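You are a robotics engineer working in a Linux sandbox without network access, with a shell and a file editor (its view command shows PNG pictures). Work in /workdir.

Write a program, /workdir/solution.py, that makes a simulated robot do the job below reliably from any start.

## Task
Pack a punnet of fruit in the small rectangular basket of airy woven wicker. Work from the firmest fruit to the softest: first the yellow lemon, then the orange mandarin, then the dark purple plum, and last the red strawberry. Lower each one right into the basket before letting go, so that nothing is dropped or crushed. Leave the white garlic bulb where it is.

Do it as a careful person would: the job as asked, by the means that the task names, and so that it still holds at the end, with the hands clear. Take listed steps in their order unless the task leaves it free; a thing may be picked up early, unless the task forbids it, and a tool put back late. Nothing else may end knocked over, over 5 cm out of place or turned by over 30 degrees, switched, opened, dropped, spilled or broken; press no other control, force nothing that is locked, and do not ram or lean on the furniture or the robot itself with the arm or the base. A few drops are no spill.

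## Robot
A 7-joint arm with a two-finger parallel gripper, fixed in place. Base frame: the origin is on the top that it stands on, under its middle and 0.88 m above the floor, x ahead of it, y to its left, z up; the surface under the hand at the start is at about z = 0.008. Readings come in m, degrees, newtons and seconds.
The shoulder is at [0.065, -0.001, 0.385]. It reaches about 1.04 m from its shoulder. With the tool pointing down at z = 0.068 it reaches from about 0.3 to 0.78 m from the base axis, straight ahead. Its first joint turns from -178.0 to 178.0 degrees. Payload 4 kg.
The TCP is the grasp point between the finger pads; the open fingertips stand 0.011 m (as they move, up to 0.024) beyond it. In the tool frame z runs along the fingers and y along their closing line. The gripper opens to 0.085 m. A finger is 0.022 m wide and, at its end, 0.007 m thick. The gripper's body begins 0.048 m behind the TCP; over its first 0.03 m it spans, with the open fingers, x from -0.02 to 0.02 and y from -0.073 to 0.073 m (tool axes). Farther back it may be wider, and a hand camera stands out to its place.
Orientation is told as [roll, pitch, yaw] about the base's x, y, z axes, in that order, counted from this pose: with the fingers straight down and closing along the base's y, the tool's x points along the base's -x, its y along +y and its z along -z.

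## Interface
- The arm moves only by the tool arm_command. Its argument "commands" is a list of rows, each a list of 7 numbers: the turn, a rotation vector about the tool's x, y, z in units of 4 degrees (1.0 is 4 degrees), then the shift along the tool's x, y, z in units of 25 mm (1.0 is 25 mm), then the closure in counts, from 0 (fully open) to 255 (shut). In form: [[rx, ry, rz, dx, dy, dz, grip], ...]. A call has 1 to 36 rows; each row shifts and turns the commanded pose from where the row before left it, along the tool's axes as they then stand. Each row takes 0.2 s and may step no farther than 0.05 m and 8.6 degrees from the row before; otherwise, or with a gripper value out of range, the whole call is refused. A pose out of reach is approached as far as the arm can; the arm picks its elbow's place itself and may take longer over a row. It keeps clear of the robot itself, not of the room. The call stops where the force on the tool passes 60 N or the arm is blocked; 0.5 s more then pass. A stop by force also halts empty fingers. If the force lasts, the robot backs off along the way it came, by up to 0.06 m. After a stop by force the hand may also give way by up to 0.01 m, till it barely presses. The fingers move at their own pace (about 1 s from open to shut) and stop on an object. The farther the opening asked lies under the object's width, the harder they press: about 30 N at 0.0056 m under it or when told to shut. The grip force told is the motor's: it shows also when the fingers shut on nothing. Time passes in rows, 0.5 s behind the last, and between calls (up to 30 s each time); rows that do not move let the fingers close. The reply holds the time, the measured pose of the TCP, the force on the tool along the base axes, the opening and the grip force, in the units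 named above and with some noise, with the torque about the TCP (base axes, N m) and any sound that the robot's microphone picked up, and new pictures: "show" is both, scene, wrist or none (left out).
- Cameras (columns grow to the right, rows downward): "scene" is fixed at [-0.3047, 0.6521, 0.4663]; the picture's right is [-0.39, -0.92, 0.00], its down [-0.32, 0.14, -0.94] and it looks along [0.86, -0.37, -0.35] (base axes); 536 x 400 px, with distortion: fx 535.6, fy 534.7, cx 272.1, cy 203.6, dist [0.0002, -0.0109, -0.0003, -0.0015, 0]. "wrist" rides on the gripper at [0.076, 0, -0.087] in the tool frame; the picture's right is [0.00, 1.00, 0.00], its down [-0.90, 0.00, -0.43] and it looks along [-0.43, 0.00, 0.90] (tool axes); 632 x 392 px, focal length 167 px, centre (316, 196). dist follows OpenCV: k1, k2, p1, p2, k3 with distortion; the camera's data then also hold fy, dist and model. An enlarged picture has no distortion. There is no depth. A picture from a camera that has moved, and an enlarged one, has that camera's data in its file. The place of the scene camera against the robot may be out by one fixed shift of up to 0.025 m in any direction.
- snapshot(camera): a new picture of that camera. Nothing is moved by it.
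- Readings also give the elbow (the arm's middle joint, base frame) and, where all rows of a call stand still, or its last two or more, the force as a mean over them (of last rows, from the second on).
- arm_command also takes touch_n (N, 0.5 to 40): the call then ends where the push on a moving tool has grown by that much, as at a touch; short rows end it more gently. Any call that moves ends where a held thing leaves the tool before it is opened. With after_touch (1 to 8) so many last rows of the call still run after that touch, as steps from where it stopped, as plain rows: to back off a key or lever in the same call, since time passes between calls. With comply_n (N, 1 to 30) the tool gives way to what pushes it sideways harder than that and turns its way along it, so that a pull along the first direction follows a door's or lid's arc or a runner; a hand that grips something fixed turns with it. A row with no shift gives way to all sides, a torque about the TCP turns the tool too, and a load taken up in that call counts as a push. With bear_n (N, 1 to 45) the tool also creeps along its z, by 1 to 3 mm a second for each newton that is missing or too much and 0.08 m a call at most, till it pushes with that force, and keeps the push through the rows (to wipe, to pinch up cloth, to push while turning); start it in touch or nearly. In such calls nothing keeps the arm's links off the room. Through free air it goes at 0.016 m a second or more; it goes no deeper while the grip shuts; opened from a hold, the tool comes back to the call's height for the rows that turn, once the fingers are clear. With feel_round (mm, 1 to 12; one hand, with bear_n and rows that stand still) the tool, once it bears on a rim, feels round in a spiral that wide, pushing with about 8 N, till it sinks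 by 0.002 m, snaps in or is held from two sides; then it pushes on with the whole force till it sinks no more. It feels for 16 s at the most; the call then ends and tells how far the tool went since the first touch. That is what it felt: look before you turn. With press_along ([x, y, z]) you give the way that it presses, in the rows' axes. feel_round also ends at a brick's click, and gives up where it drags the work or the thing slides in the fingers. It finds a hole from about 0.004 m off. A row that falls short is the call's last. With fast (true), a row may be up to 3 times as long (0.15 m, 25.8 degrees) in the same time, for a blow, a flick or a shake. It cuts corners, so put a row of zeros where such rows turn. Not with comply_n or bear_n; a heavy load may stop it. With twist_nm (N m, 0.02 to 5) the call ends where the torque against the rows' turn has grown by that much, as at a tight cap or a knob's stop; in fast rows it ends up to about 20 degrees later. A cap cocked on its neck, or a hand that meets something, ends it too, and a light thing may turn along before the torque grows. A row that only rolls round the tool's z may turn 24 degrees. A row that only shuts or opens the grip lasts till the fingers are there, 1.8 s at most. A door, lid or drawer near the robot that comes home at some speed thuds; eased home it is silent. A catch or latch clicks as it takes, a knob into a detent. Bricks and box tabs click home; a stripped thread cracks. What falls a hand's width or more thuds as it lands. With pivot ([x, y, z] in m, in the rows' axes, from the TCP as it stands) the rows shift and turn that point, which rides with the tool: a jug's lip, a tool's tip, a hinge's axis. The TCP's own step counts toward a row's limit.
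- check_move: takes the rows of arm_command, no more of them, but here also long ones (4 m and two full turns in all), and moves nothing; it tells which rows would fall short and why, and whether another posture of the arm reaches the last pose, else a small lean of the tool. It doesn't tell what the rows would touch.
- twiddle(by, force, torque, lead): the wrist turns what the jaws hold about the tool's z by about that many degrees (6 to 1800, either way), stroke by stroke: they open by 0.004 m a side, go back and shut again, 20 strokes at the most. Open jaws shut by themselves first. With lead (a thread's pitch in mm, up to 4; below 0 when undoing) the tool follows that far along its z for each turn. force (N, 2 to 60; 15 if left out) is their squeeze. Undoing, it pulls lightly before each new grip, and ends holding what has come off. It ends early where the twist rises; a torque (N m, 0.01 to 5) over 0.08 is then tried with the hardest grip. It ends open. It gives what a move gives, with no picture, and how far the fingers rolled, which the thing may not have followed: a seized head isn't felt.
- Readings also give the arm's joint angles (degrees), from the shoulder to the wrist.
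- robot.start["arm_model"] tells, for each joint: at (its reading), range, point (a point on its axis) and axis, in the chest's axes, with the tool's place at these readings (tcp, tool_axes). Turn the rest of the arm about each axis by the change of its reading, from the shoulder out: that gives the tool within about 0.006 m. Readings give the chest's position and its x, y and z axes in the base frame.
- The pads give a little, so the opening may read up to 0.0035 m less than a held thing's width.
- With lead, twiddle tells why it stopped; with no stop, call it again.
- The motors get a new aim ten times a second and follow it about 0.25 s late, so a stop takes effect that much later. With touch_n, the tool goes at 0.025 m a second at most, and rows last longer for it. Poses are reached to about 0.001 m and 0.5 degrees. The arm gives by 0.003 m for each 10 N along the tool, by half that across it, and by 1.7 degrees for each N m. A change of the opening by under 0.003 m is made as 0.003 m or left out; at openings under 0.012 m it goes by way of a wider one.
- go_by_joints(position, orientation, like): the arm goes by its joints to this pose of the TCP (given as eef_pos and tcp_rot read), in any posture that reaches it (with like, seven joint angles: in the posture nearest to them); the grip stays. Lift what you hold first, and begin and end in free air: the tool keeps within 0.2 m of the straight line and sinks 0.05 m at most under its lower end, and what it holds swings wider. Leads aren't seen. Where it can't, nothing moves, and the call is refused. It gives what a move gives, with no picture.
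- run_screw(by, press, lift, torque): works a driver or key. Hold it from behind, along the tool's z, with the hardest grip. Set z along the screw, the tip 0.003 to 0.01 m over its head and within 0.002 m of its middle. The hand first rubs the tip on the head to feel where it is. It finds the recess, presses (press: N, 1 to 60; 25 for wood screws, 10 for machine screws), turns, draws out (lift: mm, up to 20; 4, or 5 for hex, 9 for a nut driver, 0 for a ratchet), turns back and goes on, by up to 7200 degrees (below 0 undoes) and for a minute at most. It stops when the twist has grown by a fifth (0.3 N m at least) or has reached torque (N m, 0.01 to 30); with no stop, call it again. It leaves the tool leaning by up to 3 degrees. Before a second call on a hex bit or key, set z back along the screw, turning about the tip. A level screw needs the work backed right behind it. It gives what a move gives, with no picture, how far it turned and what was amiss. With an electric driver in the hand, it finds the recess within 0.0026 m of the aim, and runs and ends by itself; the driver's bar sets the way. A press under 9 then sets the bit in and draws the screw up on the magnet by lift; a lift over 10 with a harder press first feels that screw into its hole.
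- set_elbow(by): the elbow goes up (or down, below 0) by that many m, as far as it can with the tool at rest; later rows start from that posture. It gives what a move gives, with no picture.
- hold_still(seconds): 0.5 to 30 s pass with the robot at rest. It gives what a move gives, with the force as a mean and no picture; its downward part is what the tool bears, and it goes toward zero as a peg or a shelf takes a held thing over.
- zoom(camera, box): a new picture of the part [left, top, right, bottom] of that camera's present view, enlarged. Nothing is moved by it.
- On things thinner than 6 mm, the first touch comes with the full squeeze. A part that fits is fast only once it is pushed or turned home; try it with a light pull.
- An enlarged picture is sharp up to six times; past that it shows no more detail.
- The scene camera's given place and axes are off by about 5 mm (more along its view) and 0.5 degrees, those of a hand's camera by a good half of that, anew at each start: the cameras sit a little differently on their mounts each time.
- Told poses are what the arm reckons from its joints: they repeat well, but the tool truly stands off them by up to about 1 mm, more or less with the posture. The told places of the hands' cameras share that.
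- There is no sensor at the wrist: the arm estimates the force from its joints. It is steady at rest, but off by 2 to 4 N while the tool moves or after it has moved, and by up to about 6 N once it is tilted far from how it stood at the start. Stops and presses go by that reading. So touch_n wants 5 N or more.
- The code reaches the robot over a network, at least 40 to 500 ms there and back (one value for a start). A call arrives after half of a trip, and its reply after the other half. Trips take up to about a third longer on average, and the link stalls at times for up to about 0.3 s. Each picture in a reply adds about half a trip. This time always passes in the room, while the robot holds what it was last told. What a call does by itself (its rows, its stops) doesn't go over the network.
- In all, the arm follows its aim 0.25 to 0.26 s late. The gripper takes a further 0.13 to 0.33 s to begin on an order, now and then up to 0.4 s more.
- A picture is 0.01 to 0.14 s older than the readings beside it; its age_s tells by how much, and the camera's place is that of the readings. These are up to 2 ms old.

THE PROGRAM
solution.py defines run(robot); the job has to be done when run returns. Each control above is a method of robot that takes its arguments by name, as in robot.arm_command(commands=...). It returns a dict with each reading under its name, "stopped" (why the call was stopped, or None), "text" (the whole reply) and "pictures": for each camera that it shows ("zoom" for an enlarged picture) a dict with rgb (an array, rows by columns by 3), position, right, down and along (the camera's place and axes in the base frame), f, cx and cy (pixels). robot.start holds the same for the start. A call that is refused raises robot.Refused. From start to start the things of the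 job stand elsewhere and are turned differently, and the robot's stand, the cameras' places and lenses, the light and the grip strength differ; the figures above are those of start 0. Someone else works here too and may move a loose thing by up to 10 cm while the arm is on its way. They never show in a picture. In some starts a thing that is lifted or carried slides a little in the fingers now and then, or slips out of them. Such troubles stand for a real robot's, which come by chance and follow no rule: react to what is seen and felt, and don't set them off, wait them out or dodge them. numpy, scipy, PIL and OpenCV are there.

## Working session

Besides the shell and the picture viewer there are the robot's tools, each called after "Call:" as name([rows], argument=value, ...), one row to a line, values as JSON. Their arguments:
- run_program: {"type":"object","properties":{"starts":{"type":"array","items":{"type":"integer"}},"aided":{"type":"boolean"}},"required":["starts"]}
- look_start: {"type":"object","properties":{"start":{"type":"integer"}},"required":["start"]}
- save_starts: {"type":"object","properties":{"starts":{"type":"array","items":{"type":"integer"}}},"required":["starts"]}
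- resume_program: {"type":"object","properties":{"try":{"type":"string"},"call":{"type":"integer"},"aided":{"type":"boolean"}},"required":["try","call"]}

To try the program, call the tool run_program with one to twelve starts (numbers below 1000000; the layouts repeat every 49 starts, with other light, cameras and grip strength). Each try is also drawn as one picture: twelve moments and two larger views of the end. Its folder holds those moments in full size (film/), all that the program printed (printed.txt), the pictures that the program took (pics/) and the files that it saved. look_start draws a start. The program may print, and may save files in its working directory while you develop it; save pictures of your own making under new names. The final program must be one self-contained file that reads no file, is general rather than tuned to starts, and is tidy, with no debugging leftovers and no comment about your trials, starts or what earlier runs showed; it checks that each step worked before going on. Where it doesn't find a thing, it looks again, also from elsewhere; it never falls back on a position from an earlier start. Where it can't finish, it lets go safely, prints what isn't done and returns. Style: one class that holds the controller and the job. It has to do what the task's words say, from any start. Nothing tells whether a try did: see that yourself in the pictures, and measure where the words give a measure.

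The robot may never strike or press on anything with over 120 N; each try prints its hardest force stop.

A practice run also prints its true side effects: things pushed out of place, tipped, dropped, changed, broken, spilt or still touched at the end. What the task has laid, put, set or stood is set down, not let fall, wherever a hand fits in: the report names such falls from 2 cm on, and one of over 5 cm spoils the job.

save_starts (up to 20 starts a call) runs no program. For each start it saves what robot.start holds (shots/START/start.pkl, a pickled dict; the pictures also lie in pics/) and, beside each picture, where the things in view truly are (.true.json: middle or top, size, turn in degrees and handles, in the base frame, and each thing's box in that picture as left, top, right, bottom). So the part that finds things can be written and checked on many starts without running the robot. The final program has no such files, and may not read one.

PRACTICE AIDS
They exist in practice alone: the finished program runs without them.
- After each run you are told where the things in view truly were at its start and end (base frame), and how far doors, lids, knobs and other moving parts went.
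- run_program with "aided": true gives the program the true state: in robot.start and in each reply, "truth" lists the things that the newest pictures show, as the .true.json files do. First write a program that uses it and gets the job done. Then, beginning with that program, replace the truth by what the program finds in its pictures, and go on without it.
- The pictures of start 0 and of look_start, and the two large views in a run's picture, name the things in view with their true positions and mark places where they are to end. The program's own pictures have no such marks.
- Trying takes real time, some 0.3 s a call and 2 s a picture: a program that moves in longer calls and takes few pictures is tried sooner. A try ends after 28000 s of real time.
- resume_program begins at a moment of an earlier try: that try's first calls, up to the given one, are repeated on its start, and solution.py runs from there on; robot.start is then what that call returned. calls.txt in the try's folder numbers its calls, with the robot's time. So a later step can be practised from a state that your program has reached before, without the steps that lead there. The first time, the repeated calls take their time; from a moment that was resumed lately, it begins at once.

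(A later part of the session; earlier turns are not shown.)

View /tmp/wr_a.png

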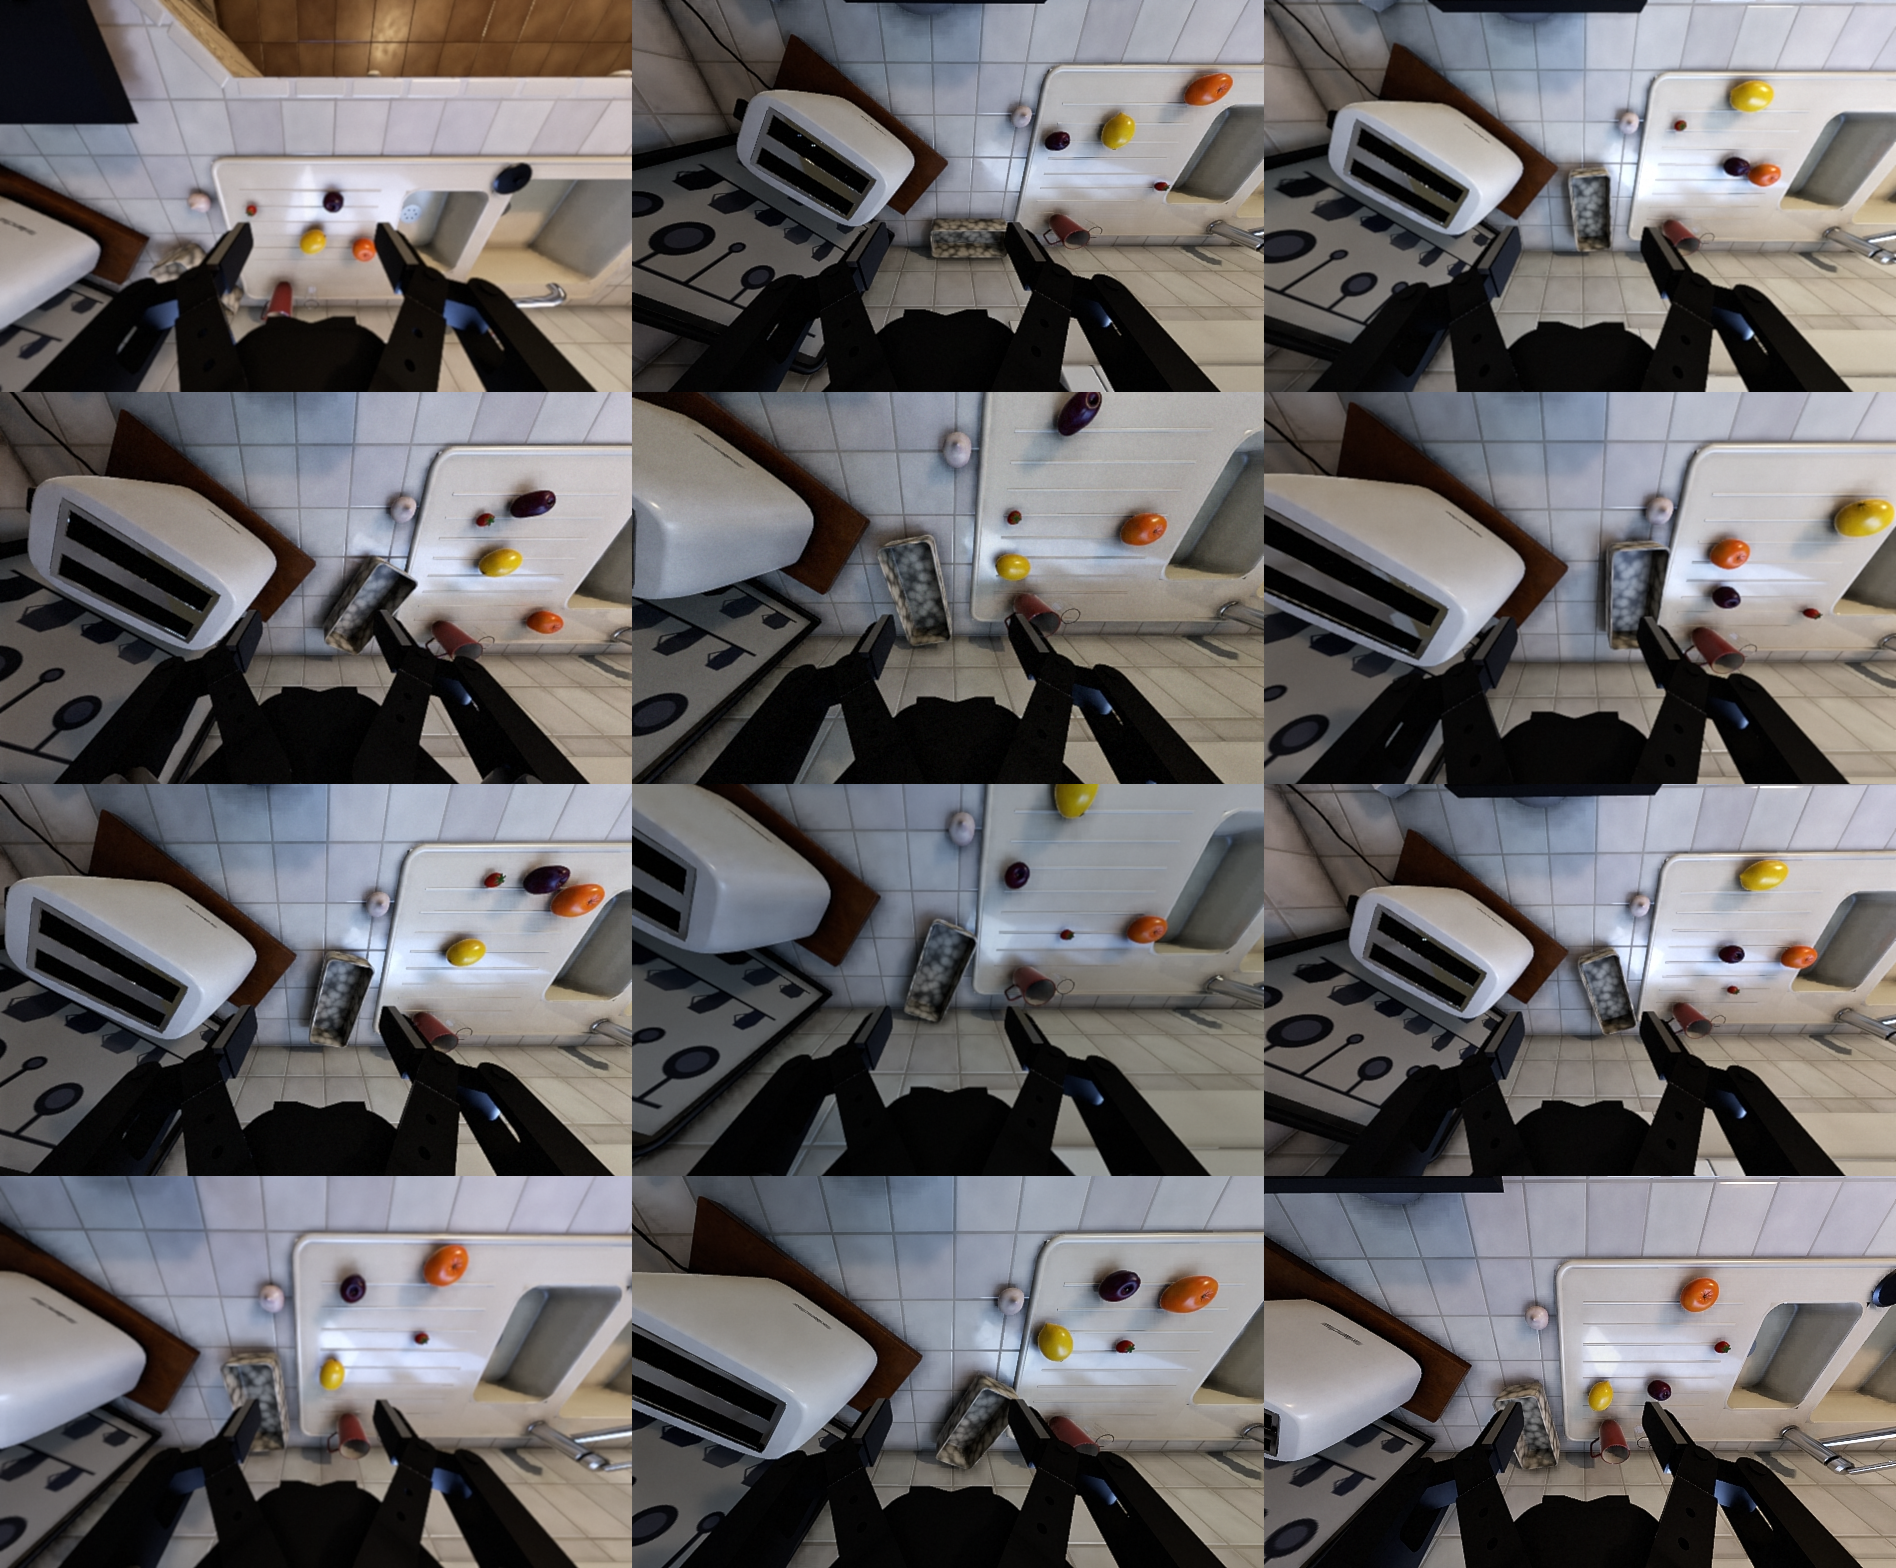

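```bash
cd /workdir; python3 -c "
import json,pickle
for i in range(20):
    s=pickle.load(open(f'shots/{i}/start.pkl','rb'))
    T={}
    for c in ('scene','wrist'):
        for t in json.load(open(f'shots/{i}/pics/000_{c}.true.json'))['things']: T[t['name']]=t
    print(i,'eef',s['eef_pos'],s['tcp_rot'],s['joint angles'],'elbow',s['elbow'],'chest',s['chest position'],'cam',s['pictures']['scene']['position'],s['pictures']['scene']['f'],s['pictures']['wrist']['f'])
    for n,t in sorted(T.items()):
        if 'toaster' in n and i>1: continue
        print('    ',n,[t.get(k) for k in ('centre','size','yaw','tilt')] if 'size' in t else t)
"

```

```text
0 eef [0.182, 0.5119, 0.292] [0.0, 0.0, 0.0] [77.6, 34.7, 1.9, 79.6, -1.2, 65.8, 104.5] elbow [0.1171, 0.2331, 0.7311] chest [0.0, 0.0002, 0.3846] cam [-0.3047  0.6521  0.4663] 535.6 167.1
     condiment basket [[0.565, 0.173, 0.035], [0.25, 0.11, 0.07], -157.0, 0]
     garlic [[0.3, 0.23, 0.023], [0.05, 0.048, 0.045], -90.0, 0]
     lemon [[0.405, 0.503, 0.036], [0.085, 0.058, 0.056], 131.0, 0]
     mandarin [[0.435, 0.642, 0.031], [0.062, 0.062, 0.046], 16.0, 0]
     plum [[0.287, 0.554, 0.035], [0.051, 0.048, 0.053], 84.0, 0]
     strawberry [[0.318, 0.356, 0.021], [0.029, 0.026, 0.027], 24.0, 0]
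1 eef [0.3739, 0.0464, 0.39] [0.0, -0.1, 0.0] [-106.0, -30.7, -78.5, 105.4, -30.4, 82.4, -146.3] elbow [0.1109, 0.214, 0.7431] chest [0.0, 0.0, 0.3848] cam [0.0841 1.1012 0.5549] 437.9 167.1
     condiment basket [[0.662, 0.12, 0.035], [0.25, 0.11, 0.07], -90.0, 0]
     garlic [[0.3, 0.23, 0.023], [0.05, 0.048, 0.045], -90.0, 0]
     lemon [[0.331, 0.469, 0.036], [0.085, 0.058, 0.056], 3.0, 0]
     mandarin [[0.244, 0.639, 0.031], [0.062, 0.062, 0.046], 114.0, 0]
     plum [[0.356, 0.326, 0.035], [0.051, 0.048, 0.053], -63.0, 0]
     strawberry [[0.484, 0.678, 0.021], [0.029, 0.026, 0.027], 30.0, 0]
     toaster [[0.379, -0.163, 0.125], [0.16, 0.24, 0.19], -40.0, 0]
     toaster board [[0.365, -0.18, 0.015], [0.42, 0.22, 0.03], -130.0, 0]
     toaster lever {'name': 'toaster lever', 'centre': [0.359, -0.187, 0.157], 'handles': [[0.292, -0.267, 0.193]], 'moves': 'slides', 'axis': [0.0, 0.0, -1.0], 'now': -0.0, 'shut_open': [0.0, 0.076], 'box': [101, 98, 132, 126]}
2 eef [0.3589, 0.1126, 0.3864] [0.0, 0.0, 0.0] [-43.5, 15.7, -78.0, 105.4, 16.1, 72.0, 140.8] elbow [0.131, -0.082, 0.7921] chest [-0.0001, 0.0, 0.3847] cam [-0.1711  0.8798  0.4717] 517.0 167.1
     condiment basket [[0.541, 0.145, 0.035], [0.25, 0.11, 0.07], 5.0, 0]
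     garlic [[0.3, 0.23, 0.023], [0.05, 0.048, 0.045], -90.0, 0]
     lemon [[0.243, 0.49, 0.036], [0.085, 0.058, 0.056], 72.0, 0]
     mandarin [[0.427, 0.614, 0.031], [0.062, 0.062, 0.046], 161.0, 0]
     plum [[0.403, 0.524, 0.035], [0.051, 0.048, 0.053], -153.0, 0]
     strawberry [[0.304, 0.357, 0.021], [0.029, 0.026, 0.027], -94.0, 0]
3 eef [0.3731, 0.0503, 0.3085] [0.0, -0.1, 0.0] [73.5, 37.0, 99.1, 119.0, -38.6, 72.3, -138.6] elbow [0.1459, 0.244, 0.717] chest [-0.0, 0.0, 0.3849] cam [-0.0677  1.0221  0.3914] 513.7 167.1
     condiment basket [[0.528, 0.171, 0.035], [0.25, 0.11, 0.07], -28.0, 0]
     garlic [[0.3, 0.23, 0.023], [0.05, 0.048, 0.045], -90.0, 0]
     large serving tray [[0.534, -0.334, 0.175], [0.488, 0.092, 0.352], -135.0, 1]
     lemon [[0.408, 0.467, 0.036], [0.085, 0.058, 0.056], -58.0, 0]
     mandarin [[0.578, 0.671, 0.031], [0.062, 0.062, 0.046], 12.0, 0]
     plum [[0.291, 0.474, 0.035], [0.051, 0.048, 0.053], -45.0, 0]
     strawberry [[0.32, 0.405, 0.021], [0.029, 0.026, 0.027], -41.0, 0]
4 eef [0.4691, 0.2168, 0.2959] [0.0, 0.0, -0.1] [5.7, 31.1, -34.0, 91.8, 19.0, 62.9, 135.3] elbow [0.274, 0.0152, 0.747] chest [0.0001, -0.0, 0.3848] cam [0.5782 1.0947 0.3822] 508.0 167.1
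     condiment basket [[0.574, 0.15, 0.035], [0.25, 0.11, 0.07], -170.0, 0]
     garlic [[0.3, 0.23, 0.023], [0.05, 0.048, 0.045], -90.0, 0]
     lemon [[0.509, 0.359, 0.036], [0.085, 0.058, 0.056], -98.0, 0]
     mandarin [[0.432, 0.608, 0.031], [0.062, 0.062, 0.046], -128.0, 0]
     plum [[0.258, 0.417, 0.035], [0.051, 0.048, 0.053], -33.0, 0]
     red mug [[0.619, 0.395, 0.058], [0.106, 0.072, 0.1], -60.0, 0]
     small glass [[0.62, 0.5, 0.036], [0.044, 0.044, 0.055], -90.0, 0]
     strawberry [[0.41, 0.348, 0.021], [0.029, 0.026, 0.027], -39.0, 0]
5 eef [0.3691, 0.0729, 0.2925] [0.0, 0.0, -0.1] [-32.7, 18.1, -56.7, 117.6, 18.8, 53.7, 145.8] elbow [0.161, -0.075, 0.786] chest [-0.0, 0.0001, 0.3849] cam [-0.5353  0.9995  0.5752] 539.3 167.1
     condiment basket [[0.484, 0.196, 0.035], [0.25, 0.11, 0.07], 3.0, 0]
     garlic [[0.3, 0.23, 0.023], [0.05, 0.048, 0.045], -90.0, 0]
     lemon [[0.314, 0.611, 0.036], [0.085, 0.058, 0.056], -127.0, 0]
     mandarin [[0.381, 0.388, 0.031], [0.062, 0.062, 0.046], -167.0, 0]
     plum [[0.481, 0.415, 0.035], [0.051, 0.048, 0.053], 126.0, 0]
     strawberry [[0.535, 0.664, 0.021], [0.029, 0.026, 0.027], 61.0, 0]
6 eef [0.3628, 0.0999, 0.3299] [0.0, 0.0, 0.0] [-38.6, 19.5, -71.6, 112.9, 21.0, 62.3, 137.9] elbow [0.1589, -0.092, 0.7828] chest [0.0002, -0.0001, 0.3848] cam [-0.3498  0.5328  0.5389] 518.2 167.1
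     condiment basket [[0.535, 0.153, 0.035], [0.25, 0.11, 0.07], 169.0, 0]
     garlic [[0.3, 0.23, 0.023], [0.05, 0.048, 0.045], -90.0, 0]
     lemon [[0.4, 0.445, 0.036], [0.085, 0.058, 0.056], -64.0, 0]
     mandarin [[0.293, 0.632, 0.031], [0.062, 0.062, 0.046], 108.0, 0]
     plum [[0.256, 0.542, 0.035], [0.051, 0.048, 0.053], -132.0, 0]
     strawberry [[0.255, 0.456, 0.021], [0.029, 0.026, 0.027], 68.0, 0]
7 eef [0.5001, 0.205, 0.3445] [0.0, -0.2, 0.0] [1.2, 32.0, -39.3, 82.2, 20.7, 72.9, 137.8] elbow [0.2798, -0.0021, 0.7441] chest [-0.0, 0.0, 0.3849] cam [0.0405 1.0944 0.534 ] 511.2 167.1
     condiment basket [[0.596, 0.178, 0.035], [0.25, 0.11, 0.07], 159.0, 0]
     garlic [[0.3, 0.23, 0.023], [0.05, 0.048, 0.045], -90.0, 0]
     lemon [[0.249, 0.421, 0.036], [0.085, 0.058, 0.056], 26.0, 0]
     mandarin [[0.486, 0.668, 0.031], [0.062, 0.062, 0.046], 77.0, 0]
     plum [[0.379, 0.345, 0.035], [0.051, 0.048, 0.053], 72.0, 0]
     red mug [[0.619, 0.395, 0.058], [0.106, 0.072, 0.1], -60.0, 0]
     small glass [[0.62, 0.5, 0.036], [0.044, 0.044, 0.055], -90.0, 0]
     strawberry [[0.499, 0.493, 0.021], [0.029, 0.026, 0.027], 78.0, 0]
8 eef [0.3658, 0.087, 0.3846] [0.0, 0.0, 0.0] [-49.6, 17.9, -81.7, 105.8, 18.6, 72.4, 142.4] elbow [0.132, -0.1012, 0.7869] chest [0.0, 0.0001, 0.3847] cam [-0.3339  0.7131  0.5476] 539.3 167.1
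     condiment basket [[0.536, 0.166, 0.035], [0.25, 0.11, 0.07], 19.0, 0]
     garlic [[0.3, 0.23, 0.023], [0.05, 0.048, 0.045], -90.0, 0]
     lemon [[0.24, 0.487, 0.036], [0.085, 0.058, 0.056], 87.0, 0]
     mandarin [[0.429, 0.673, 0.031], [0.062, 0.062, 0.046], 36.0, 0]
     plum [[0.42, 0.488, 0.035], [0.051, 0.048, 0.053], 36.0, 0]
     strawberry [[0.535, 0.547, 0.021], [0.029, 0.026, 0.027], 80.0, 0]
9 eef [0.3663, 0.3208, 0.2873] [0.0, 0.0, 0.0] [39.8, 25.6, -9.0, 97.1, 4.6, 57.7, 129.5] elbow [0.2021, 0.1119, 0.7651] chest [0.0, 0.0, 0.3848] cam [-0.4005  0.4025  0.403 ] 539.3 167.1
     condiment basket [[0.541, 0.184, 0.035], [0.25, 0.11, 0.07], 3.0, 0]
     garlic [[0.3, 0.23, 0.023], [0.05, 0.048, 0.045], -90.0, 0]
     lemon [[0.46, 0.356, 0.036], [0.085, 0.058, 0.056], 174.0, 0]
     mandarin [[0.244, 0.548, 0.031], [0.062, 0.062, 0.046], 165.0, 0]
     plum [[0.28, 0.387, 0.035], [0.051, 0.048, 0.053], 139.0, 0]
     red mug [[0.619, 0.395, 0.058], [0.106, 0.072, 0.1], -60.0, 0]
     small glass [[0.62, 0.5, 0.036], [0.044, 0.044, 0.055], -90.0, 0]
     strawberry [[0.376, 0.547, 0.021], [0.029, 0.026, 0.027], -72.0, 0]
10 eef [0.3594, 0.1113, 0.2831] [0.0, 0.0, 0.0] [-20.3, 17.6, -50.0, 118.4, 17.3, 51.4, 140.7] elbow [0.172, -0.0501, 0.787] chest [0.0, -0.0, 0.3848] cam [0.0138 1.0077 0.3606] 522.1 167.1
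     condiment basket [[0.593, 0.175, 0.035], [0.25, 0.11, 0.07], -27.0, 0]
     garlic [[0.3, 0.23, 0.023], [0.05, 0.048, 0.045], -90.0, 0]
     lemon [[0.375, 0.325, 0.036], [0.085, 0.058, 0.056], 29.0, 0]
     mandarin [[0.289, 0.547, 0.031], [0.062, 0.062, 0.046], -167.0, 0]
     plum [[0.274, 0.411, 0.035], [0.051, 0.048, 0.053], 145.0, 0]
     strawberry [[0.39, 0.486, 0.021], [0.029, 0.026, 0.027], -28.0, 0]
11 eef [0.3258, 0.3259, 0.3088] [0.0, 0.0, 0.0] [45.7, 21.1, -6.6, 99.5, 2.8, 59.5, 126.7] elbow [0.169, 0.1041, 0.7781] chest [0.0001, 0.0, 0.3847] cam [-0.2493  0.8107  0.4666] 513.8 167.1
     condiment basket [[0.593, 0.187, 0.035], [0.25, 0.11, 0.07], 9.0, 0]
     garlic [[0.3, 0.23, 0.023], [0.05, 0.048, 0.045], -90.0, 0]
     lemon [[0.486, 0.376, 0.036], [0.085, 0.058, 0.056], -24.0, 0]
     mandarin [[0.256, 0.557, 0.031], [0.062, 0.062, 0.046], 74.0, 0]
     plum [[0.472, 0.521, 0.035], [0.051, 0.048, 0.053], -62.0, 0]
     red mug [[0.619, 0.395, 0.058], [0.106, 0.072, 0.1], -60.0, 0]
     small glass [[0.62, 0.5, 0.036], [0.044, 0.044, 0.055], -90.0, 0]
     strawberry [[0.364, 0.649, 0.021], [0.029, 0.026, 0.027], -149.0, 0]
12 eef [0.1743, 0.4256, 0.3672] [0.0, 0.0, 0.0] [71.6, 20.2, -4.5, 89.1, 1.7, 70.8, 103.6] elbow [0.111, 0.1361, 0.7799] chest [-0.0001, 0.0001, 0.3848] cam [-0.1776  0.974   0.3824] 539.3 167.1
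     condiment basket [[0.662, 0.12, 0.035], [0.25, 0.11, 0.07], -90.0, 0]
     garlic [[0.3, 0.23, 0.023], [0.05, 0.048, 0.045], -90.0, 0]
     lemon [[0.338, 0.538, 0.036], [0.085, 0.058, 0.056], -163.0, 0]
     mandarin [[0.477, 0.626, 0.031], [0.062, 0.062, 0.046], 72.0, 0]
     plum [[0.387, 0.429, 0.035], [0.051, 0.048, 0.053], -106.0, 0]
     strawberry [[0.258, 0.413, 0.021], [0.029, 0.026, 0.027], -46.0, 0]
13 eef [0.3703, 0.0635, 0.2961] [0.0, 0.1, 0.1] [-26.3, 14.3, -45.0, 117.4, 12.6, 53.1, 154.6] elbow [0.146, -0.0512, 0.7941] chest [0.0, 0.0001, 0.3851] cam [0.1645 1.0181 0.4588] 470.3 167.1
     condiment basket [[0.662, 0.12, 0.035], [0.25, 0.11, 0.07], -90.0, 0]
     garlic [[0.3, 0.23, 0.023], [0.05, 0.048, 0.045], -90.0, 0]
     lemon [[0.41, 0.353, 0.036], [0.085, 0.058, 0.056], -147.0, 0]
     mandarin [[0.458, 0.506, 0.031], [0.062, 0.062, 0.046], -79.0, 0]
     plum [[0.377, 0.442, 0.035], [0.051, 0.048, 0.053], 95.0, 0]
     strawberry [[0.377, 0.564, 0.021], [0.029, 0.026, 0.027], 146.0, 0]
14 eef [0.4274, 0.3352, 0.3244] [0.0, 0.0, 0.0] [35.4, 30.0, -11.0, 82.4, 5.9, 68.2, 132.8] elbow [0.234, 0.117, 0.7499] chest [-0.0, 0.0, 0.3849] cam [0.3222 1.1423 0.3571] 479.6 167.1
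     condiment basket [[0.558, 0.179, 0.035], [0.25, 0.11, 0.07], 9.0, 0]
     garlic [[0.3, 0.23, 0.023], [0.05, 0.048, 0.045], -90.0, 0]
     lemon [[0.468, 0.399, 0.036], [0.085, 0.058, 0.056], 53.0, 0]
     mandarin [[0.435, 0.567, 0.031], [0.062, 0.062, 0.046], 129.0, 0]
     plum [[0.266, 0.533, 0.035], [0.051, 0.048, 0.053], -41.0, 0]
     red mug [[0.619, 0.395, 0.058], [0.106, 0.072, 0.1], -60.0, 0]
     small glass [[0.62, 0.5, 0.036], [0.044, 0.044, 0.055], -90.0, 0]
     strawberry [[0.373, 0.677, 0.021], [0.029, 0.026, 0.027], -4.0, 0]
15 eef [0.2667, 0.3777, 0.2897] [0.0, 0.0, 0.0] [55.1, 23.9, -8.5, 99.4, 4.1, 57.1, 115.0] elbow [0.1608, 0.1361, 0.7699] chest [0.0, 0.0002, 0.3847] cam [-0.1753  0.8989  0.3877] 539.3 167.1
     condiment basket [[0.662, 0.12, 0.035], [0.25, 0.11, 0.07], -90.0, 0]
     garlic [[0.3, 0.23, 0.023], [0.05, 0.048, 0.045], -90.0, 0]
     lemon [[0.459, 0.482, 0.036], [0.085, 0.058, 0.056], -56.0, 0]
     mandarin [[0.377, 0.678, 0.031], [0.062, 0.062, 0.046], 93.0, 0]
     plum [[0.251, 0.451, 0.035], [0.051, 0.048, 0.053], 125.0, 0]
     red mug [[0.619, 0.395, 0.058], [0.106, 0.072, 0.1], -60.0, 0]
     strawberry [[0.382, 0.533, 0.021], [0.029, 0.026, 0.027], -106.0, 0]
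16 eef [0.3657, 0.0583, 0.2804] [0.0, 0.0, 0.0] [-34.0, 18.3, -55.1, 119.9, 19.4, 51.0, 147.9] elbow [0.161, -0.0779, 0.7859] chest [-0.0, -0.0001, 0.3846] cam [-0.0207  1.3801  0.7168] 539.3 167.1
     condiment basket [[0.662, 0.12, 0.035], [0.25, 0.11, 0.07], -90.0, 0]
     garlic [[0.3, 0.23, 0.023], [0.05, 0.048, 0.045], -90.0, 0]
     large serving tray [[0.534, -0.334, 0.175], [0.488, 0.092, 0.352], -135.0, 1]
     lemon [[0.441, 0.48, 0.036], [0.085, 0.058, 0.056], 14.0, 0]
     mandarin [[0.503, 0.649, 0.031], [0.062, 0.062, 0.046], 108.0, 0]
     plum [[0.25, 0.578, 0.035], [0.051, 0.048, 0.053], 160.0, 0]
     strawberry [[0.259, 0.41, 0.021], [0.029, 0.026, 0.027], 130.0, 0]
17 eef [0.2288, 0.3951, 0.3732] [0.0, 0.0, 0.0] [64.2, 18.5, -3.4, 90.4, 1.2, 71.2, 112.1] elbow [0.1232, 0.1171, 0.784] chest [0.0001, 0.0, 0.3847] cam [-0.5844  0.9113  0.3969] 539.3 167.1
     condiment basket [[0.479, 0.202, 0.035], [0.25, 0.11, 0.07], 4.0, 0]
     garlic [[0.3, 0.23, 0.023], [0.05, 0.048, 0.045], -90.0, 0]
     lemon [[0.424, 0.382, 0.036], [0.085, 0.058, 0.056], 146.0, 0]
     mandarin [[0.315, 0.587, 0.031], [0.062, 0.062, 0.046], -152.0, 0]
     plum [[0.311, 0.367, 0.035], [0.051, 0.048, 0.053], 62.0, 0]
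     strawberry [[0.554, 0.581, 0.021], [0.029, 0.026, 0.027], -46.0, 0]
18 eef [0.4566, 0.1812, 0.3335] [0.0, 0.0, -0.1] [-3.5, 26.8, -41.3, 93.0, 18.8, 67.3, 137.9] elbow [0.2451, -0.0182, 0.7622] chest [-0.0001, -0.0, 0.3848] cam [-0.3079  0.7422  0.548 ] 501.9 167.1
     condiment basket [[0.662, 0.12, 0.035], [0.25, 0.11, 0.07], -90.0, 0]
     garlic [[0.3, 0.23, 0.023], [0.05, 0.048, 0.045], -90.0, 0]
     lemon [[0.246, 0.467, 0.036], [0.085, 0.058, 0.056], -63.0, 0]
     mandarin [[0.569, 0.613, 0.031], [0.062, 0.062, 0.046], -134.0, 0]
     plum [[0.388, 0.426, 0.035], [0.051, 0.048, 0.053], 160.0, 0]
     red mug [[0.619, 0.395, 0.058], [0.106, 0.072, 0.1], -60.0, 0]
     strawberry [[0.275, 0.633, 0.021], [0.029, 0.026, 0.027], 10.0, 0]
19 eef [0.423, 0.1805, 0.3705] [0.0, 0.0, 0.0] [-3.6, 20.0, -40.8, 94.2, 13.7, 70.9, 139.9] elbow [0.1988, -0.0161, 0.7821] chest [-0.0002, -0.0001, 0.3847] cam [-0.2567  0.6677  0.3676] 539.3 167.1
     condiment basket [[0.662, 0.12, 0.035], [0.25, 0.11, 0.07], -90.0, 0]
     garlic [[0.3, 0.23, 0.023], [0.05, 0.048, 0.045], -90.0, 0]
     lemon [[0.457, 0.346, 0.036], [0.085, 0.058, 0.056], 58.0, 0]
     mandarin [[0.518, 0.526, 0.031], [0.062, 0.062, 0.046], 23.0, 0]
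     plum [[0.32, 0.52, 0.035], [0.051, 0.048, 0.053], -169.0, 0]
     red mug [[0.619, 0.395, 0.058], [0.106, 0.072, 0.1], -60.0, 0]
     strawberry [[0.391, 0.57, 0.021], [0.029, 0.026, 0.027], 82.0, 0]
```

```bash
mkdir -p /workdir/dev; cd /workdir; cat > dev/base.py <<'EOF'
import numpy as np, pickle, cv2, time
from scipy.spatial.transform import Rotation as Rot
R0=np.diag([-1.,1,-1])
def rot_of(rpy): return Rot.from_euler('xyz',rpy,degrees=True).as_matrix()@R0
class B:
    def __init__(s,robot):
        s.r=robot; s.last=robot.start; s.grip=0; s.log=[]
    @property
    def p(s): return np.array(s.last['eef_pos'],float)
    @property
    def R(s): return rot_of(s.last['tcp_rot'])
    def rows(s,p,R,step=0.04,ang=7.5):
        p0,Rr=s.p,s.R
        rv=Rot.from_matrix(Rr.T@R).as_rotvec()
        n=int(max(1,np.ceil(np.linalg.norm(p-p0)/step),np.ceil(np.degrees(np.linalg.norm(rv))/ang)))
        out=[]
        for i in range(n):
            Ri=Rr@Rot.from_rotvec(rv*i/n).as_matrix()
            out.append(list(np.degrees(rv)/n/4)+list(Ri.T@(p-p0)/n/0.025)+[s.grip])
        return [[float(v) for v in r] for r in out]
    def cmd(s,rows,**k):
        s.last=s.r.arm_command(commands=rows,**k); return s.last
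    def go(s,p,rpy,step=0.04,**k):
        p=np.array(p,float)
        R=rot_of(rpy) if np.ndim(rpy)==1 else rpy
        rows=s.rows(p,R,step)
        for i in range(0,len(rows),36): s.cmd(rows[i:i+36],**k)
        print('go',p.round(4),'->',s.last['eef_pos'],s.last['tcp_rot'],'F',s.last['force'],s.last['stopped'],s.last['joint angles'],s.last['elbow'],'t',s.last['time'])
        return s.last
    def setgrip(s,g,n=1,**k):
        s.grip=g; s.cmd([[0,0,0,0,0,0,g]]*n,**k)
        print('grip',g,s.last['grip_width'],s.last['grasp_force'],'F',s.last['force'],'t',s.last['time'])
    def keep(s,name,rep):
        s.log.append((name,rep,{k:v for k,v in s.last.items() if k!='pictures'}))
    def zoom(s,name,cam,box):
        rep=s.r.zoom(camera=cam,box=[int(b) for b in box]); s.keep(name,rep); return rep
    def snap(s,name,cam):
        rep=s.r.snapshot(camera=cam); s.keep(name,rep); return rep
    def save(s): pickle.dump(s.log,open('log.pkl','wb'))
    def truth(s,name,rep=None):
        for t in (rep or s.r.start)['truth']:
            if t['name']==name: return t
def proj(c,P):
    d=np.atleast_2d(P)-c['position']
    return np.stack([c['cx']+c['f']*(d@c['right'])/(d@c['along']),c['cy']+c['f']*(d@c['down'])/(d@c['along'])],-1)
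EOF
cat dev/base.py > solution.py; cat >> solution.py <<'EOF'
def run(robot):
    b=B(robot)
    print(robot.start['truth'])
    sc=robot.start['pictures']['scene']
    # face the scene camera squarely
    d=b.p-sc['position']; yaw=np.degrees(np.arctan2(d[1],d[0]))
    b.go([0.182,0.5119,0.25],[0,0,yaw])
    u=proj(sc,b.p+[0,0,0.05])[0]
    for g in (0,70,110,170,255):
        b.setgrip(g)
        r=b.zoom(f'g{g}','scene',[u[0]-100,max(u[1]-100,0),u[0]+100,u[1]+90])
        if g==0: print(r['text'], r.keys(), {k:(v if k!='rgb' else v.shape) for k,v in r['pictures']['zoom'].items()})
        b.snap(f'w{g}','wrist')
    b.setgrip(0)
    b.go([0.182,0.5119,0.25],[0,0,yaw+90])
    b.zoom(f'side','scene',[u[0]-130,0,u[0]+130,u[1]+90])
    b.go([0.182,0.5119,0.25],[0,0,0])
    t=b.truth('condiment basket'); c=np.array(t['centre'])
    for i,(off,rpy) in enumerate([([0,0,0.2],[0,0,0]),([0.0,0,0.12],[0,0,23]),([0.03,0,0.1],[0,0,-67]),([-0.05,0.1,0.1],[0,0,-67]),([-0.13,-0.03,0.1],[0,-20,23])]):
        b.go(c+off,rpy)
        r=b.snap(f'b{i}','wrist'); w=r['pictures']['wrist']
        a=np.radians(t['yaw']); Rz=np.array([[np.cos(a),-np.sin(a),0],[np.sin(a),np.cos(a),0],[0,0,1]])
        P=np.array([[x,y,z] for x in(-.14,.14) for y in(-.07,.07) for z in(-.035,.035)])@Rz.T+c
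        uv=proj(w,P); lo=np.maximum(uv.min(0),0); hi=np.minimum(uv.max(0),[632,392])
        r=b.zoom(f'bz{i}','wrist',[*lo,*hi]); print(lo,hi,{k:(v if k!='rgb' else v.shape) for k,v in r['pictures']['zoom'].items()})
    b.go(c+[-0.1,0,0.2],[0,0,0])
    u=proj(sc,c)[0]
    b.zoom('bs','scene',[u[0]-75,u[1]-55,u[0]+75,u[1]+55])
    b.save()
EOF
```

```text
(no output)
```

Call:
run_program(starts=[0], aided=true)

```text
start 0: the program ran to its end; ended at 37 s after 37 calls; force stops 0; side effects: none; picture: runs/002_start0/film.png
truly, at the start (base frame, m): lemon middle [0.405, 0.503, 0.036], turned 131.0 degrees; condiment basket middle [0.565, 0.173, 0.035], turned -157.0 degrees; mandarin middle [0.435, 0.642, 0.031], turned 16.0 degrees; plum middle [0.287, 0.554, 0.035], turned 84.0 degrees; strawberry middle [0.318, 0.356, 0.021], turned 24.0 degrees; garlic middle [0.3, 0.23, 0.023], turned -90.0 degrees
truly, at the end (base frame, m): lemon middle [0.405, 0.503, 0.036], turned 131.0 degrees; condiment basket middle [0.565, 0.173, 0.035], turned -157.0 degrees; mandarin middle [0.435, 0.642, 0.031], turned 16.0 degrees; plum middle [0.287, 0.554, 0.035], turned 84.0 degrees; strawberry middle [0.318, 0.356, 0.021], turned 24.0 degrees; garlic middle [0.3, 0.23, 0.023], turned -90.0 degrees; red mug middle [0.619, 0.395, 0.058], turned -60.0 degrees; toaster middle [0.379, -0.163, 0.125], turned -40.0 degrees; small glass middle [0.62, 0.5, 0.036], turned -90.0 degrees; toaster board middle [0.365, -0.18, 0.015], turned -130.0 degrees
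] [0.3091, 0.093, 0.7109] t 23.1
[212.91296788  52.36910933] [368.17377664 252.26199356] {'position': array([0.4793, 0.1884, 0.3228]), 'right': array([-0.0277,  0.9996,  0.0063]), 'down': array([0.9055, 0.0224, 0.4238]), 'along': array([ 0.4235,  0.0175, -0.9057]), 'f': 327.6, 'cx': 367.0, 'cy': 282.2, 'age_s': 0.032, 'rgb': (392, 632, 3)}
go [0.565 0.173 0.155] -> [0.5611, 0.1812, 0.1882] [0.1, 0.2, 14.3] F [0.0, 0.5, -0.8] stopped in row 3: the arm was blocked; the commanded pose is now the measured one [14.6, 43.5, -8.6, 85.0, 7.2, 52.2, 168.9] [0.3409, 0.0682, 0.6911] t 25.1
[215.75284785  32.23017696] [365.70036367 264.60563124] {'position': array([0.4876, 0.1617, 0.2764]), 'right': array([-0.2475,  0.9689,  0.0021]), 'down': array([0.8756, 0.2226, 0.4287]), 'along': array([ 0.4149,  0.1079, -0.9035]), 'f': 282.4, 'cx': 359.9, 'cy': 277.1, 'age_s': 0.038, 'rgb': (392, 632, 3)}
go [0.595 0.173 0.135] -> [0.5949, 0.1733, 0.1358] [-0.3, 0.2, -67.1] F [-0.8, -0.3, -0.3] None [22.3, 50.8, 8.4, 80.2, -8.8, 49.9, 101.7] [0.364, 0.119, 0.6498] t 28.6
[111.64946235 108.39912696] [454.42131864 243.80414282] {'position': array([0.5656, 0.243 , 0.2236]), 'right': array([ 0.9191,  0.3939, -0.0046]), 'down': array([ 0.358 , -0.8301,  0.4277]), 'along': array([ 0.1647, -0.3947, -0.904 ]), 'f': 308.0, 'cx': 377.7, 'cy': 233.8, 'age_s': 0.049, 'rgb': (392, 632, 3)}
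go [0.515 0.273 0.135] -> [0.5143, 0.272, 0.1347] [0.1, -0.3, -67.0] F [-0.2, -1.7, -1.6] None [36.8, 47.5, 9.9, 88.6, -10.0, 44.7, 90.1] [0.3121, 0.1819, 0.6681] t 30.7
[198.08202523 202.30675312] [446.67289997 307.68604264] {'position': array([0.4847, 0.3421, 0.2223]), 'right': array([0.9195, 0.3931, 0.0012]), 'down': array([ 0.354 , -0.8295,  0.432 ]), 'along': array([ 0.1708, -0.3969, -0.9018]), 'f': 425.9, 'cx': 300.7, 'cy': 46.9, 'age_s': 0.019, 'rgb': (392, 632, 3)}
go [0.435 0.143 0.135] -> [0.4352, 0.1428, 0.134] [0.3, -20.1, 23.1] F [-0.3, 3.4, -0.2] None [25.9, 34.1, 8.6, 135.2, 34.9, -11.0, 148.1] [0.275, 0.098, 0.733] t 34.6
[212.33224264 135.8825068 ] [368.45535934 279.34668766] {'position': array([0.3426, 0.1026, 0.1902]), 'right': array([-0.3936,  0.9194,  0.0043]), 'down': array([0.6446, 0.2725, 0.7143]), 'along': array([ 0.6556,  0.2839, -0.6998]), 'f': 455.0, 'cx': 386.8, 'cy': 166.1, 'age_s': 0.031, 'rgb': (392, 632, 3)}
go [0.465 0.173 0.235] -> [0.4656, 0.1729, 0.235] [0.1, -0.1, 0.0] F [-0.4, -0.6, -1.5] None [4.5, 32.2, -27.2, 101.6, 18.3, 50.5, 140.2] [0.2821, 0.011, 0.7421] t 37.0
```

```bash
cd /workdir/runs/002_start0; ls . pics film; cat calls.txt | head -50; head -c 6000 printed.txt | cut -c1-900
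```

```text
.:
calls.txt
film
film.png
log.pkl
pics
printed.txt
solution.py

film:
00_0s.png
01_6s.png
02_6s.png
03_11s.png
04_17s.png
05_17s.png
06_23s.png
07_23s.png
08_29s.png
09_35s.png
10_35s.png
11_37s.png

pics:
000_scene.json
000_scene.png
000_wrist.json
000_wrist.png
003_zoom.json
003_zoom.png
004_wrist.json
004_wrist.png
006_zoom.json
006_zoom.png
007_wrist.json
007_wrist.png
010_zoom.json
010_zoom.png
011_wrist.json
011_wrist.png
013_zoom.json
013_zoom.png
014_wrist.json
014_wrist.png
016_zoom.json
016_zoom.png
017_wrist.json
017_wrist.png
022_zoom.json
022_zoom.png
026_wrist.json
026_wrist.png
027_zoom.json
027_zoom.png
029_wrist.json
029_wrist.png
030_zoom.json
030_zoom.png
033_wrist.json
033_wrist.png
034_zoom.json
034_zoom.png
036_wrist.json
036_wrist.png
037_zoom.json
037_zoom.png
040_wrist.json
040_wrist.png
041_zoom.json
041_zoom.png
043_zoom.json
043_zoom.png
1 1.2 s arm_command
2 2.1 s arm_command
3 2.3 s zoom
4 2.6 s snapshot
5 4.2 s arm_command
6 4.4 s zoom
7 4.8 s snapshot
8 6.1 s arm_command
9 6.3 s zoom
10 6.6 s snapshot
11 8.4 s arm_command
12 8.7 s zoom
13 8.9 s snapshot
14 10.8 s arm_command
15 10.9 s zoom
16 11.2 s snapshot
17 13.4 s arm_command
18 16.6 s arm_command
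19 16.8 s zoom
20 19.6 s arm_command
21 23.1 s arm_command
22 23.3 s snapshot
23 23.6 s zoom
24 25.1 s arm_command
25 25.2 s snapshot
26 25.5 s zoom
27 28.6 s arm_command
28 28.8 s snapshot
29 29.0 s zoom
30 30.7 s arm_command
31 30.9 s snapshot
32 31.2 s zoom
33 34.6 s arm_command
34 34.8 s snapshot
35 35.1 s zoom
36 37.0 s arm_command
37 37.2 s zoom
[{'name': 'lemon', 'centre': [0.405, 0.503, 0.036], 'size': [0.085, 0.058, 0.056], 'yaw': 131.0, 'tilt': 0, 'foot_top_z': [0.008, 0.064]}, {'name': 'condiment basket', 'centre': [0.565, 0.173, 0.035], 'size': [0.25, 0.11, 0.07], 'yaw': -157.0, 'tilt': 0, 'foot_top_z': [0.0, 0.07]}, {'name': 'mandarin', 'centre': [0.435, 0.642, 0.031], 'size': [0.062, 0.062, 0.046], 'yaw': 16.0, 'tilt': 0, 'foot_top_z': [0.008, 0.054]}, {'name': 'plum', 'centre': [0.287, 0.554, 0.035], 'size': [0.051, 0.048, 0.053], 'yaw': 84.0, 'tilt': 0, 'foot_top_z': [0.008, 0.061]}, {'name': 'strawberry', 'centre': [0.318, 0.356, 0.021], 'size': [0.029, 0.026, 0.027], 'yaw': 24.0, 'tilt': 0, 'foot_top_z': [0.008, 0.035]}, {'name': 'garlic', 'centre': [0.3, 0.23, 0.023], 'size': [0.05, 0.048, 0.045], 'yaw': -90.0, 'tilt': 0, 'foot_top_z': [0.0, 0.045]}]
go [0.182  0.5119 0.25  ] -> [0.1818, 0.5121, 0.2501] [-0.2, 0.0, -16.0] F [0.2, 0.6, 0.8] None [79.6, 37.4, 5.2, 83.0, -3.7, 59.9, 90.4] [0.112, 0.251, 0.719] t 1.2
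grip 0 0.0853 0.0 F [0.2, 0.6, 0.5] t 2.1
2.08 times; it has an f, cx and cy of its own dict_keys(['stopped', 'text', '2.08 times; it has an f, cx and cy of its own', 'truth', 'pictures']) {'position': array([-0.3047,  0.6521,  0.4663]), 'right': array([-0.3939, -0.9192,  0.    ]), 'down': array([-0.3211,  0.1376, -0.937 ]), 'along': array([ 0.8612, -0.3691, -0.3494]), 'f': 1112.9, 'cx': 400.8, 'cy': 251.0, 'age_s': 0.023, 'rgb': (396, 536, 3)}
grip 70 0.0623 0.1 F [0.3, 0.6, 0.5] t 4.2
grip 110 0.0484 0.1 F [0.2, 0.7, 0.6] t 6.1
grip 170 0.0285 0.1 F [0.3, 0.7, 0.6] t 8.4
grip 255 0.0 22.6 F [0.2, 0.6, 0.6] t 10.8
grip 0 0.0853 0.1 F [0.3, 0.6, 0.6] t 13.4
go [0.182  0.5119 0.25  ] -> [0.182, 0.5119, 0.2498] [0.1, -0.2, 74.0] F [-0.7, 0.6, -2.2] None [65.7, 38.8, -18.2, 82.9, 13.0, 60.1, 167.3] [0.173, 0.2371, 0.7139] t 16.6
go [0.182  0.5119 0.25  ] -> [0.1818, 0.5122, 0.2502] [0.0, -0.2, -0.3] F [-0.7, 1.1, -1.0] None [77.4, 37.3, 1.5, 83.2, -0.8, 59.5, 103.9] [0.121, 0.2479, 0.719] t 19.6
go [0.565 0.173 0.235] -> [0.5544, 0.1916, 0.2346] [0.4, 0.5, 1.5] F [-0.7, 0.6, -0.4] stopped in row 13: the arm was blocked; the commanded pose is now the measured one [21.8, 39.1, 1.8, 83.0, -2.0, 58.3, 162.2] [0.3091, 0.093, 0.7109] t 23.1
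[212.91296788  52.36910933] [368.17377664 252.26199356] {'position': array([0.4793, 0.1884, 0.3228]), 'right': array([-0.0277,  0.9996,  0.0063]), 'down': array([0.9055, 0.0224, 0.4238]), 'along': array([ 0.4235,  0.0175, -0.9057]), 'f': 327.6, 'cx': 367.0, 'cy': 282.2, 'age_s': 0.032, 'rgb': (392, 632, 3)}
go [0.565 0.173 0.155] -> [0.5611, 0.1812, 0.1882] [0.1, 0.2, 14.3] F [0.0, 0.5, -0.8] stopped in row 3: the arm was blocked; the commanded pose is now the measured one [14.6, 43.5, -8.6, 85.0, 7.2, 52.2, 168.9] [0.3409, 0.0682, 0.6911] t 25.1
[215.75284785  32.23017696] [365.70036367 264.60563124] {'position': array([0.4876, 0.1617, 0.2764]), 'right': array([-0.2475,  0.9689,  0.0021]), 'down': array([0.8756, 0.2226, 0.4287]), 'along': array([ 0.4149,  0.1079, -0.9035]), 'f': 282.4, 'cx': 359.9, 'cy': 277.1, 'age_s': 0.038, 'rgb': (392, 632, 3)}
go [0.595 0.173 0.135] -> [0.5949, 0.1733, 0.1358] [-0.3, 0.2, -67.1] F [-0.8, -0.3, -0.3] None [22.3, 50.8, 8.4, 80.2, -8.8, 49.9, 101.7] [0.364, 0.119, 0.6498] t 28.6
[111.64946235 108.39912696] [454.42131864 243.80414282] {'position': array([0.5656, 0.243 , 0.2236]), 'right': array([ 0.9191,  0.3939, -0.0046]), 'down': array([ 0.358 , -0.8301,  0.4277]), 'along': array([ 0.1647, -0.3947, -0.904 ]), 'f': 308.0, 'cx': 377.7, 'cy': 233.8, 'age_s': 0.049, 'rgb': (392, 632, 3)}
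go [0.515 0.273 0.135] -> [0.5143, 0.272, 0.1347] [0.1, -0.3, -67.0] F [-0.2, -1.7, -1.6] None [36.8, 47.5, 9.9, 88.6, -10.0, 44.7, 90.1] [0.3121, 0.1819, 0.6681] t 30.7
[198.08202523 202.30675312] [446.67289997 307.68604264] {'position': array([0.4847, 0.3421, 0.2223]), 'right': array([0.9195, 0.3931, 0.0012]), 'down': array([ 0.354 , -0.8295,  0.432 ]), 'along': array([ 0.1708, -0.3969, -0.9018]), 'f': 425.9, 'cx': 300.7, 'cy': 46.9, 'age_s': 0.019, 'rgb': (392, 632, 3)}
go [0.435 0.143 0.135] -> [0.4352, 0.1428, 0.134] [0.3, -20.1, 23.1] F [-0.3, 3.4, -0.2] None [25.9, 34.1, 8.6, 135.2, 34.9, -11.0, 148.1] [0.275, 0.098, 0.733] t 34.6
[212.33224264 135.8825068 ] [368.45535934 279.34668766] {'position': array([0.3426, 0.1026, 0.1902]), 'right': array([-0.3936,  0.9194,  0.0043]), 'down': array([0.6446, 0.2725, 0.7143]), 'along': array([ 0.6556,  0.2839, -0.6998]), 'f': 455.0, 'cx': 386.8, 'cy': 166.1, 'age_s': 0.031, 'rgb': (392, 632, 3)}
go [0.465 0.173 0.235] -> [0.4656, 0.1729, 0.235] [0.1, -0.1, 0.0] F [-0.4, -0.6, -1.5] None [4.5, 32.2, -27.2, 101.6, 18.3, 50.5, 140.2] [0.2821, 0.011, 0.7421] t 37.0
```

View /workdir/runs/002_start0/film.png

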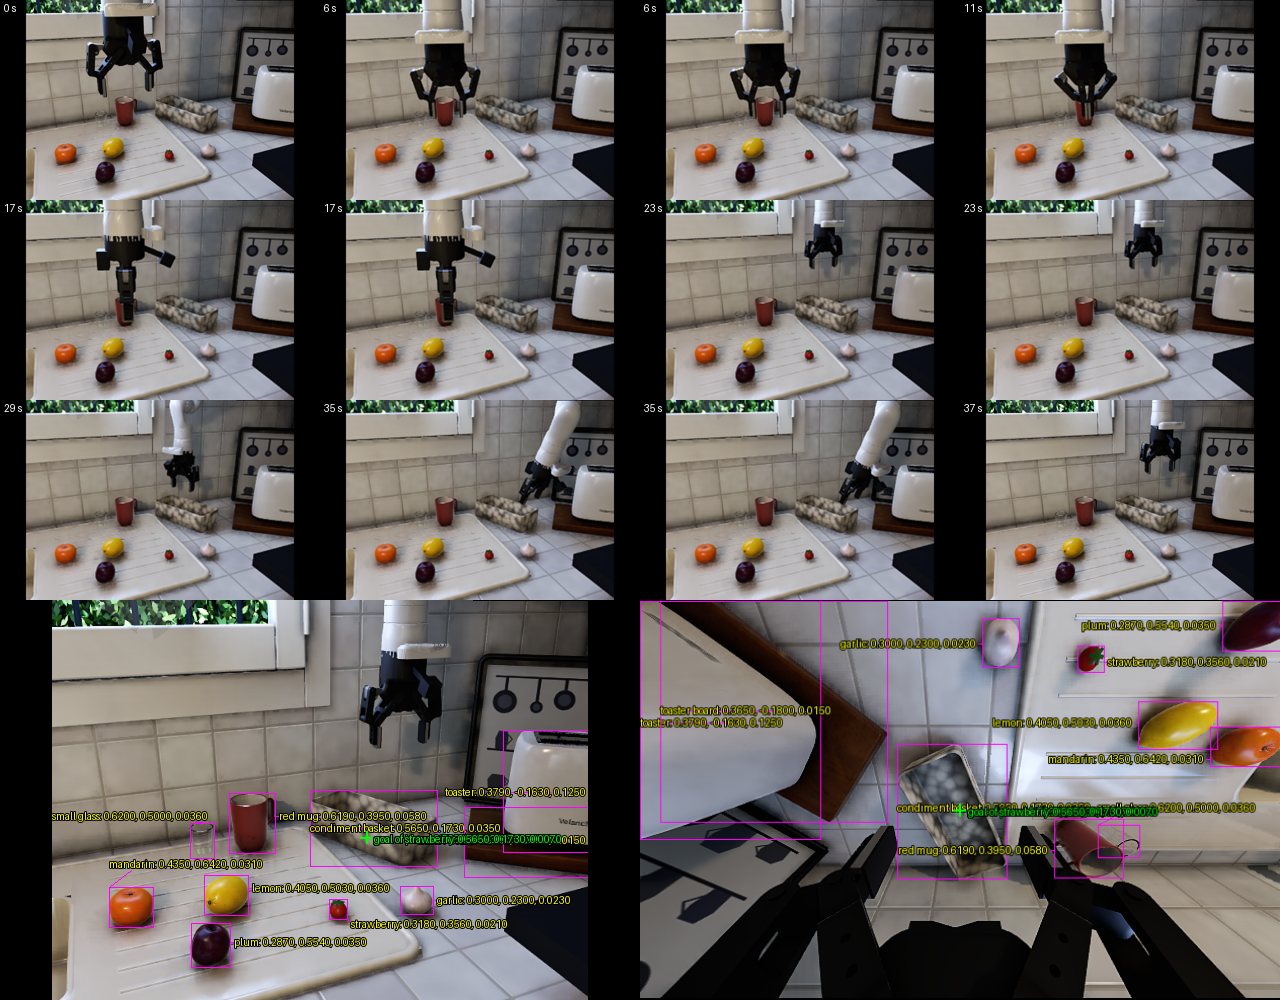

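```bash
cd /workdir/runs/002_start0/pics; cat > /workdir/dev/mont.py <<'EOF'
import sys
from PIL import Image
out,cols=sys.argv[1],int(sys.argv[2]); fs=sys.argv[3:]
ims=[Image.open(f).convert('RGB') for f in fs]
w=max(i.width for i in ims); h=max(i.height for i in ims)
im=Image.new('RGB',(w*cols,h*((len(ims)+cols-1)//cols)))
for j,i in enumerate(ims): im.paste(i,(w*(j%cols),h*(j//cols)))
im.save(out)
EOF
python3 /workdir/dev/mont.py /tmp/m1.png 3 003_zoom.png 006_zoom.png 010_zoom.png 013_zoom.png 016_zoom.png 022_zoom.png;  python3 /workdir/dev/mont.py /tmp/m2.png 2 027_zoom.png 030_zoom.png 034_zoom.png 037_zoom.png 041_zoom.png 043_zoom.png
```

```text
(no output)
```

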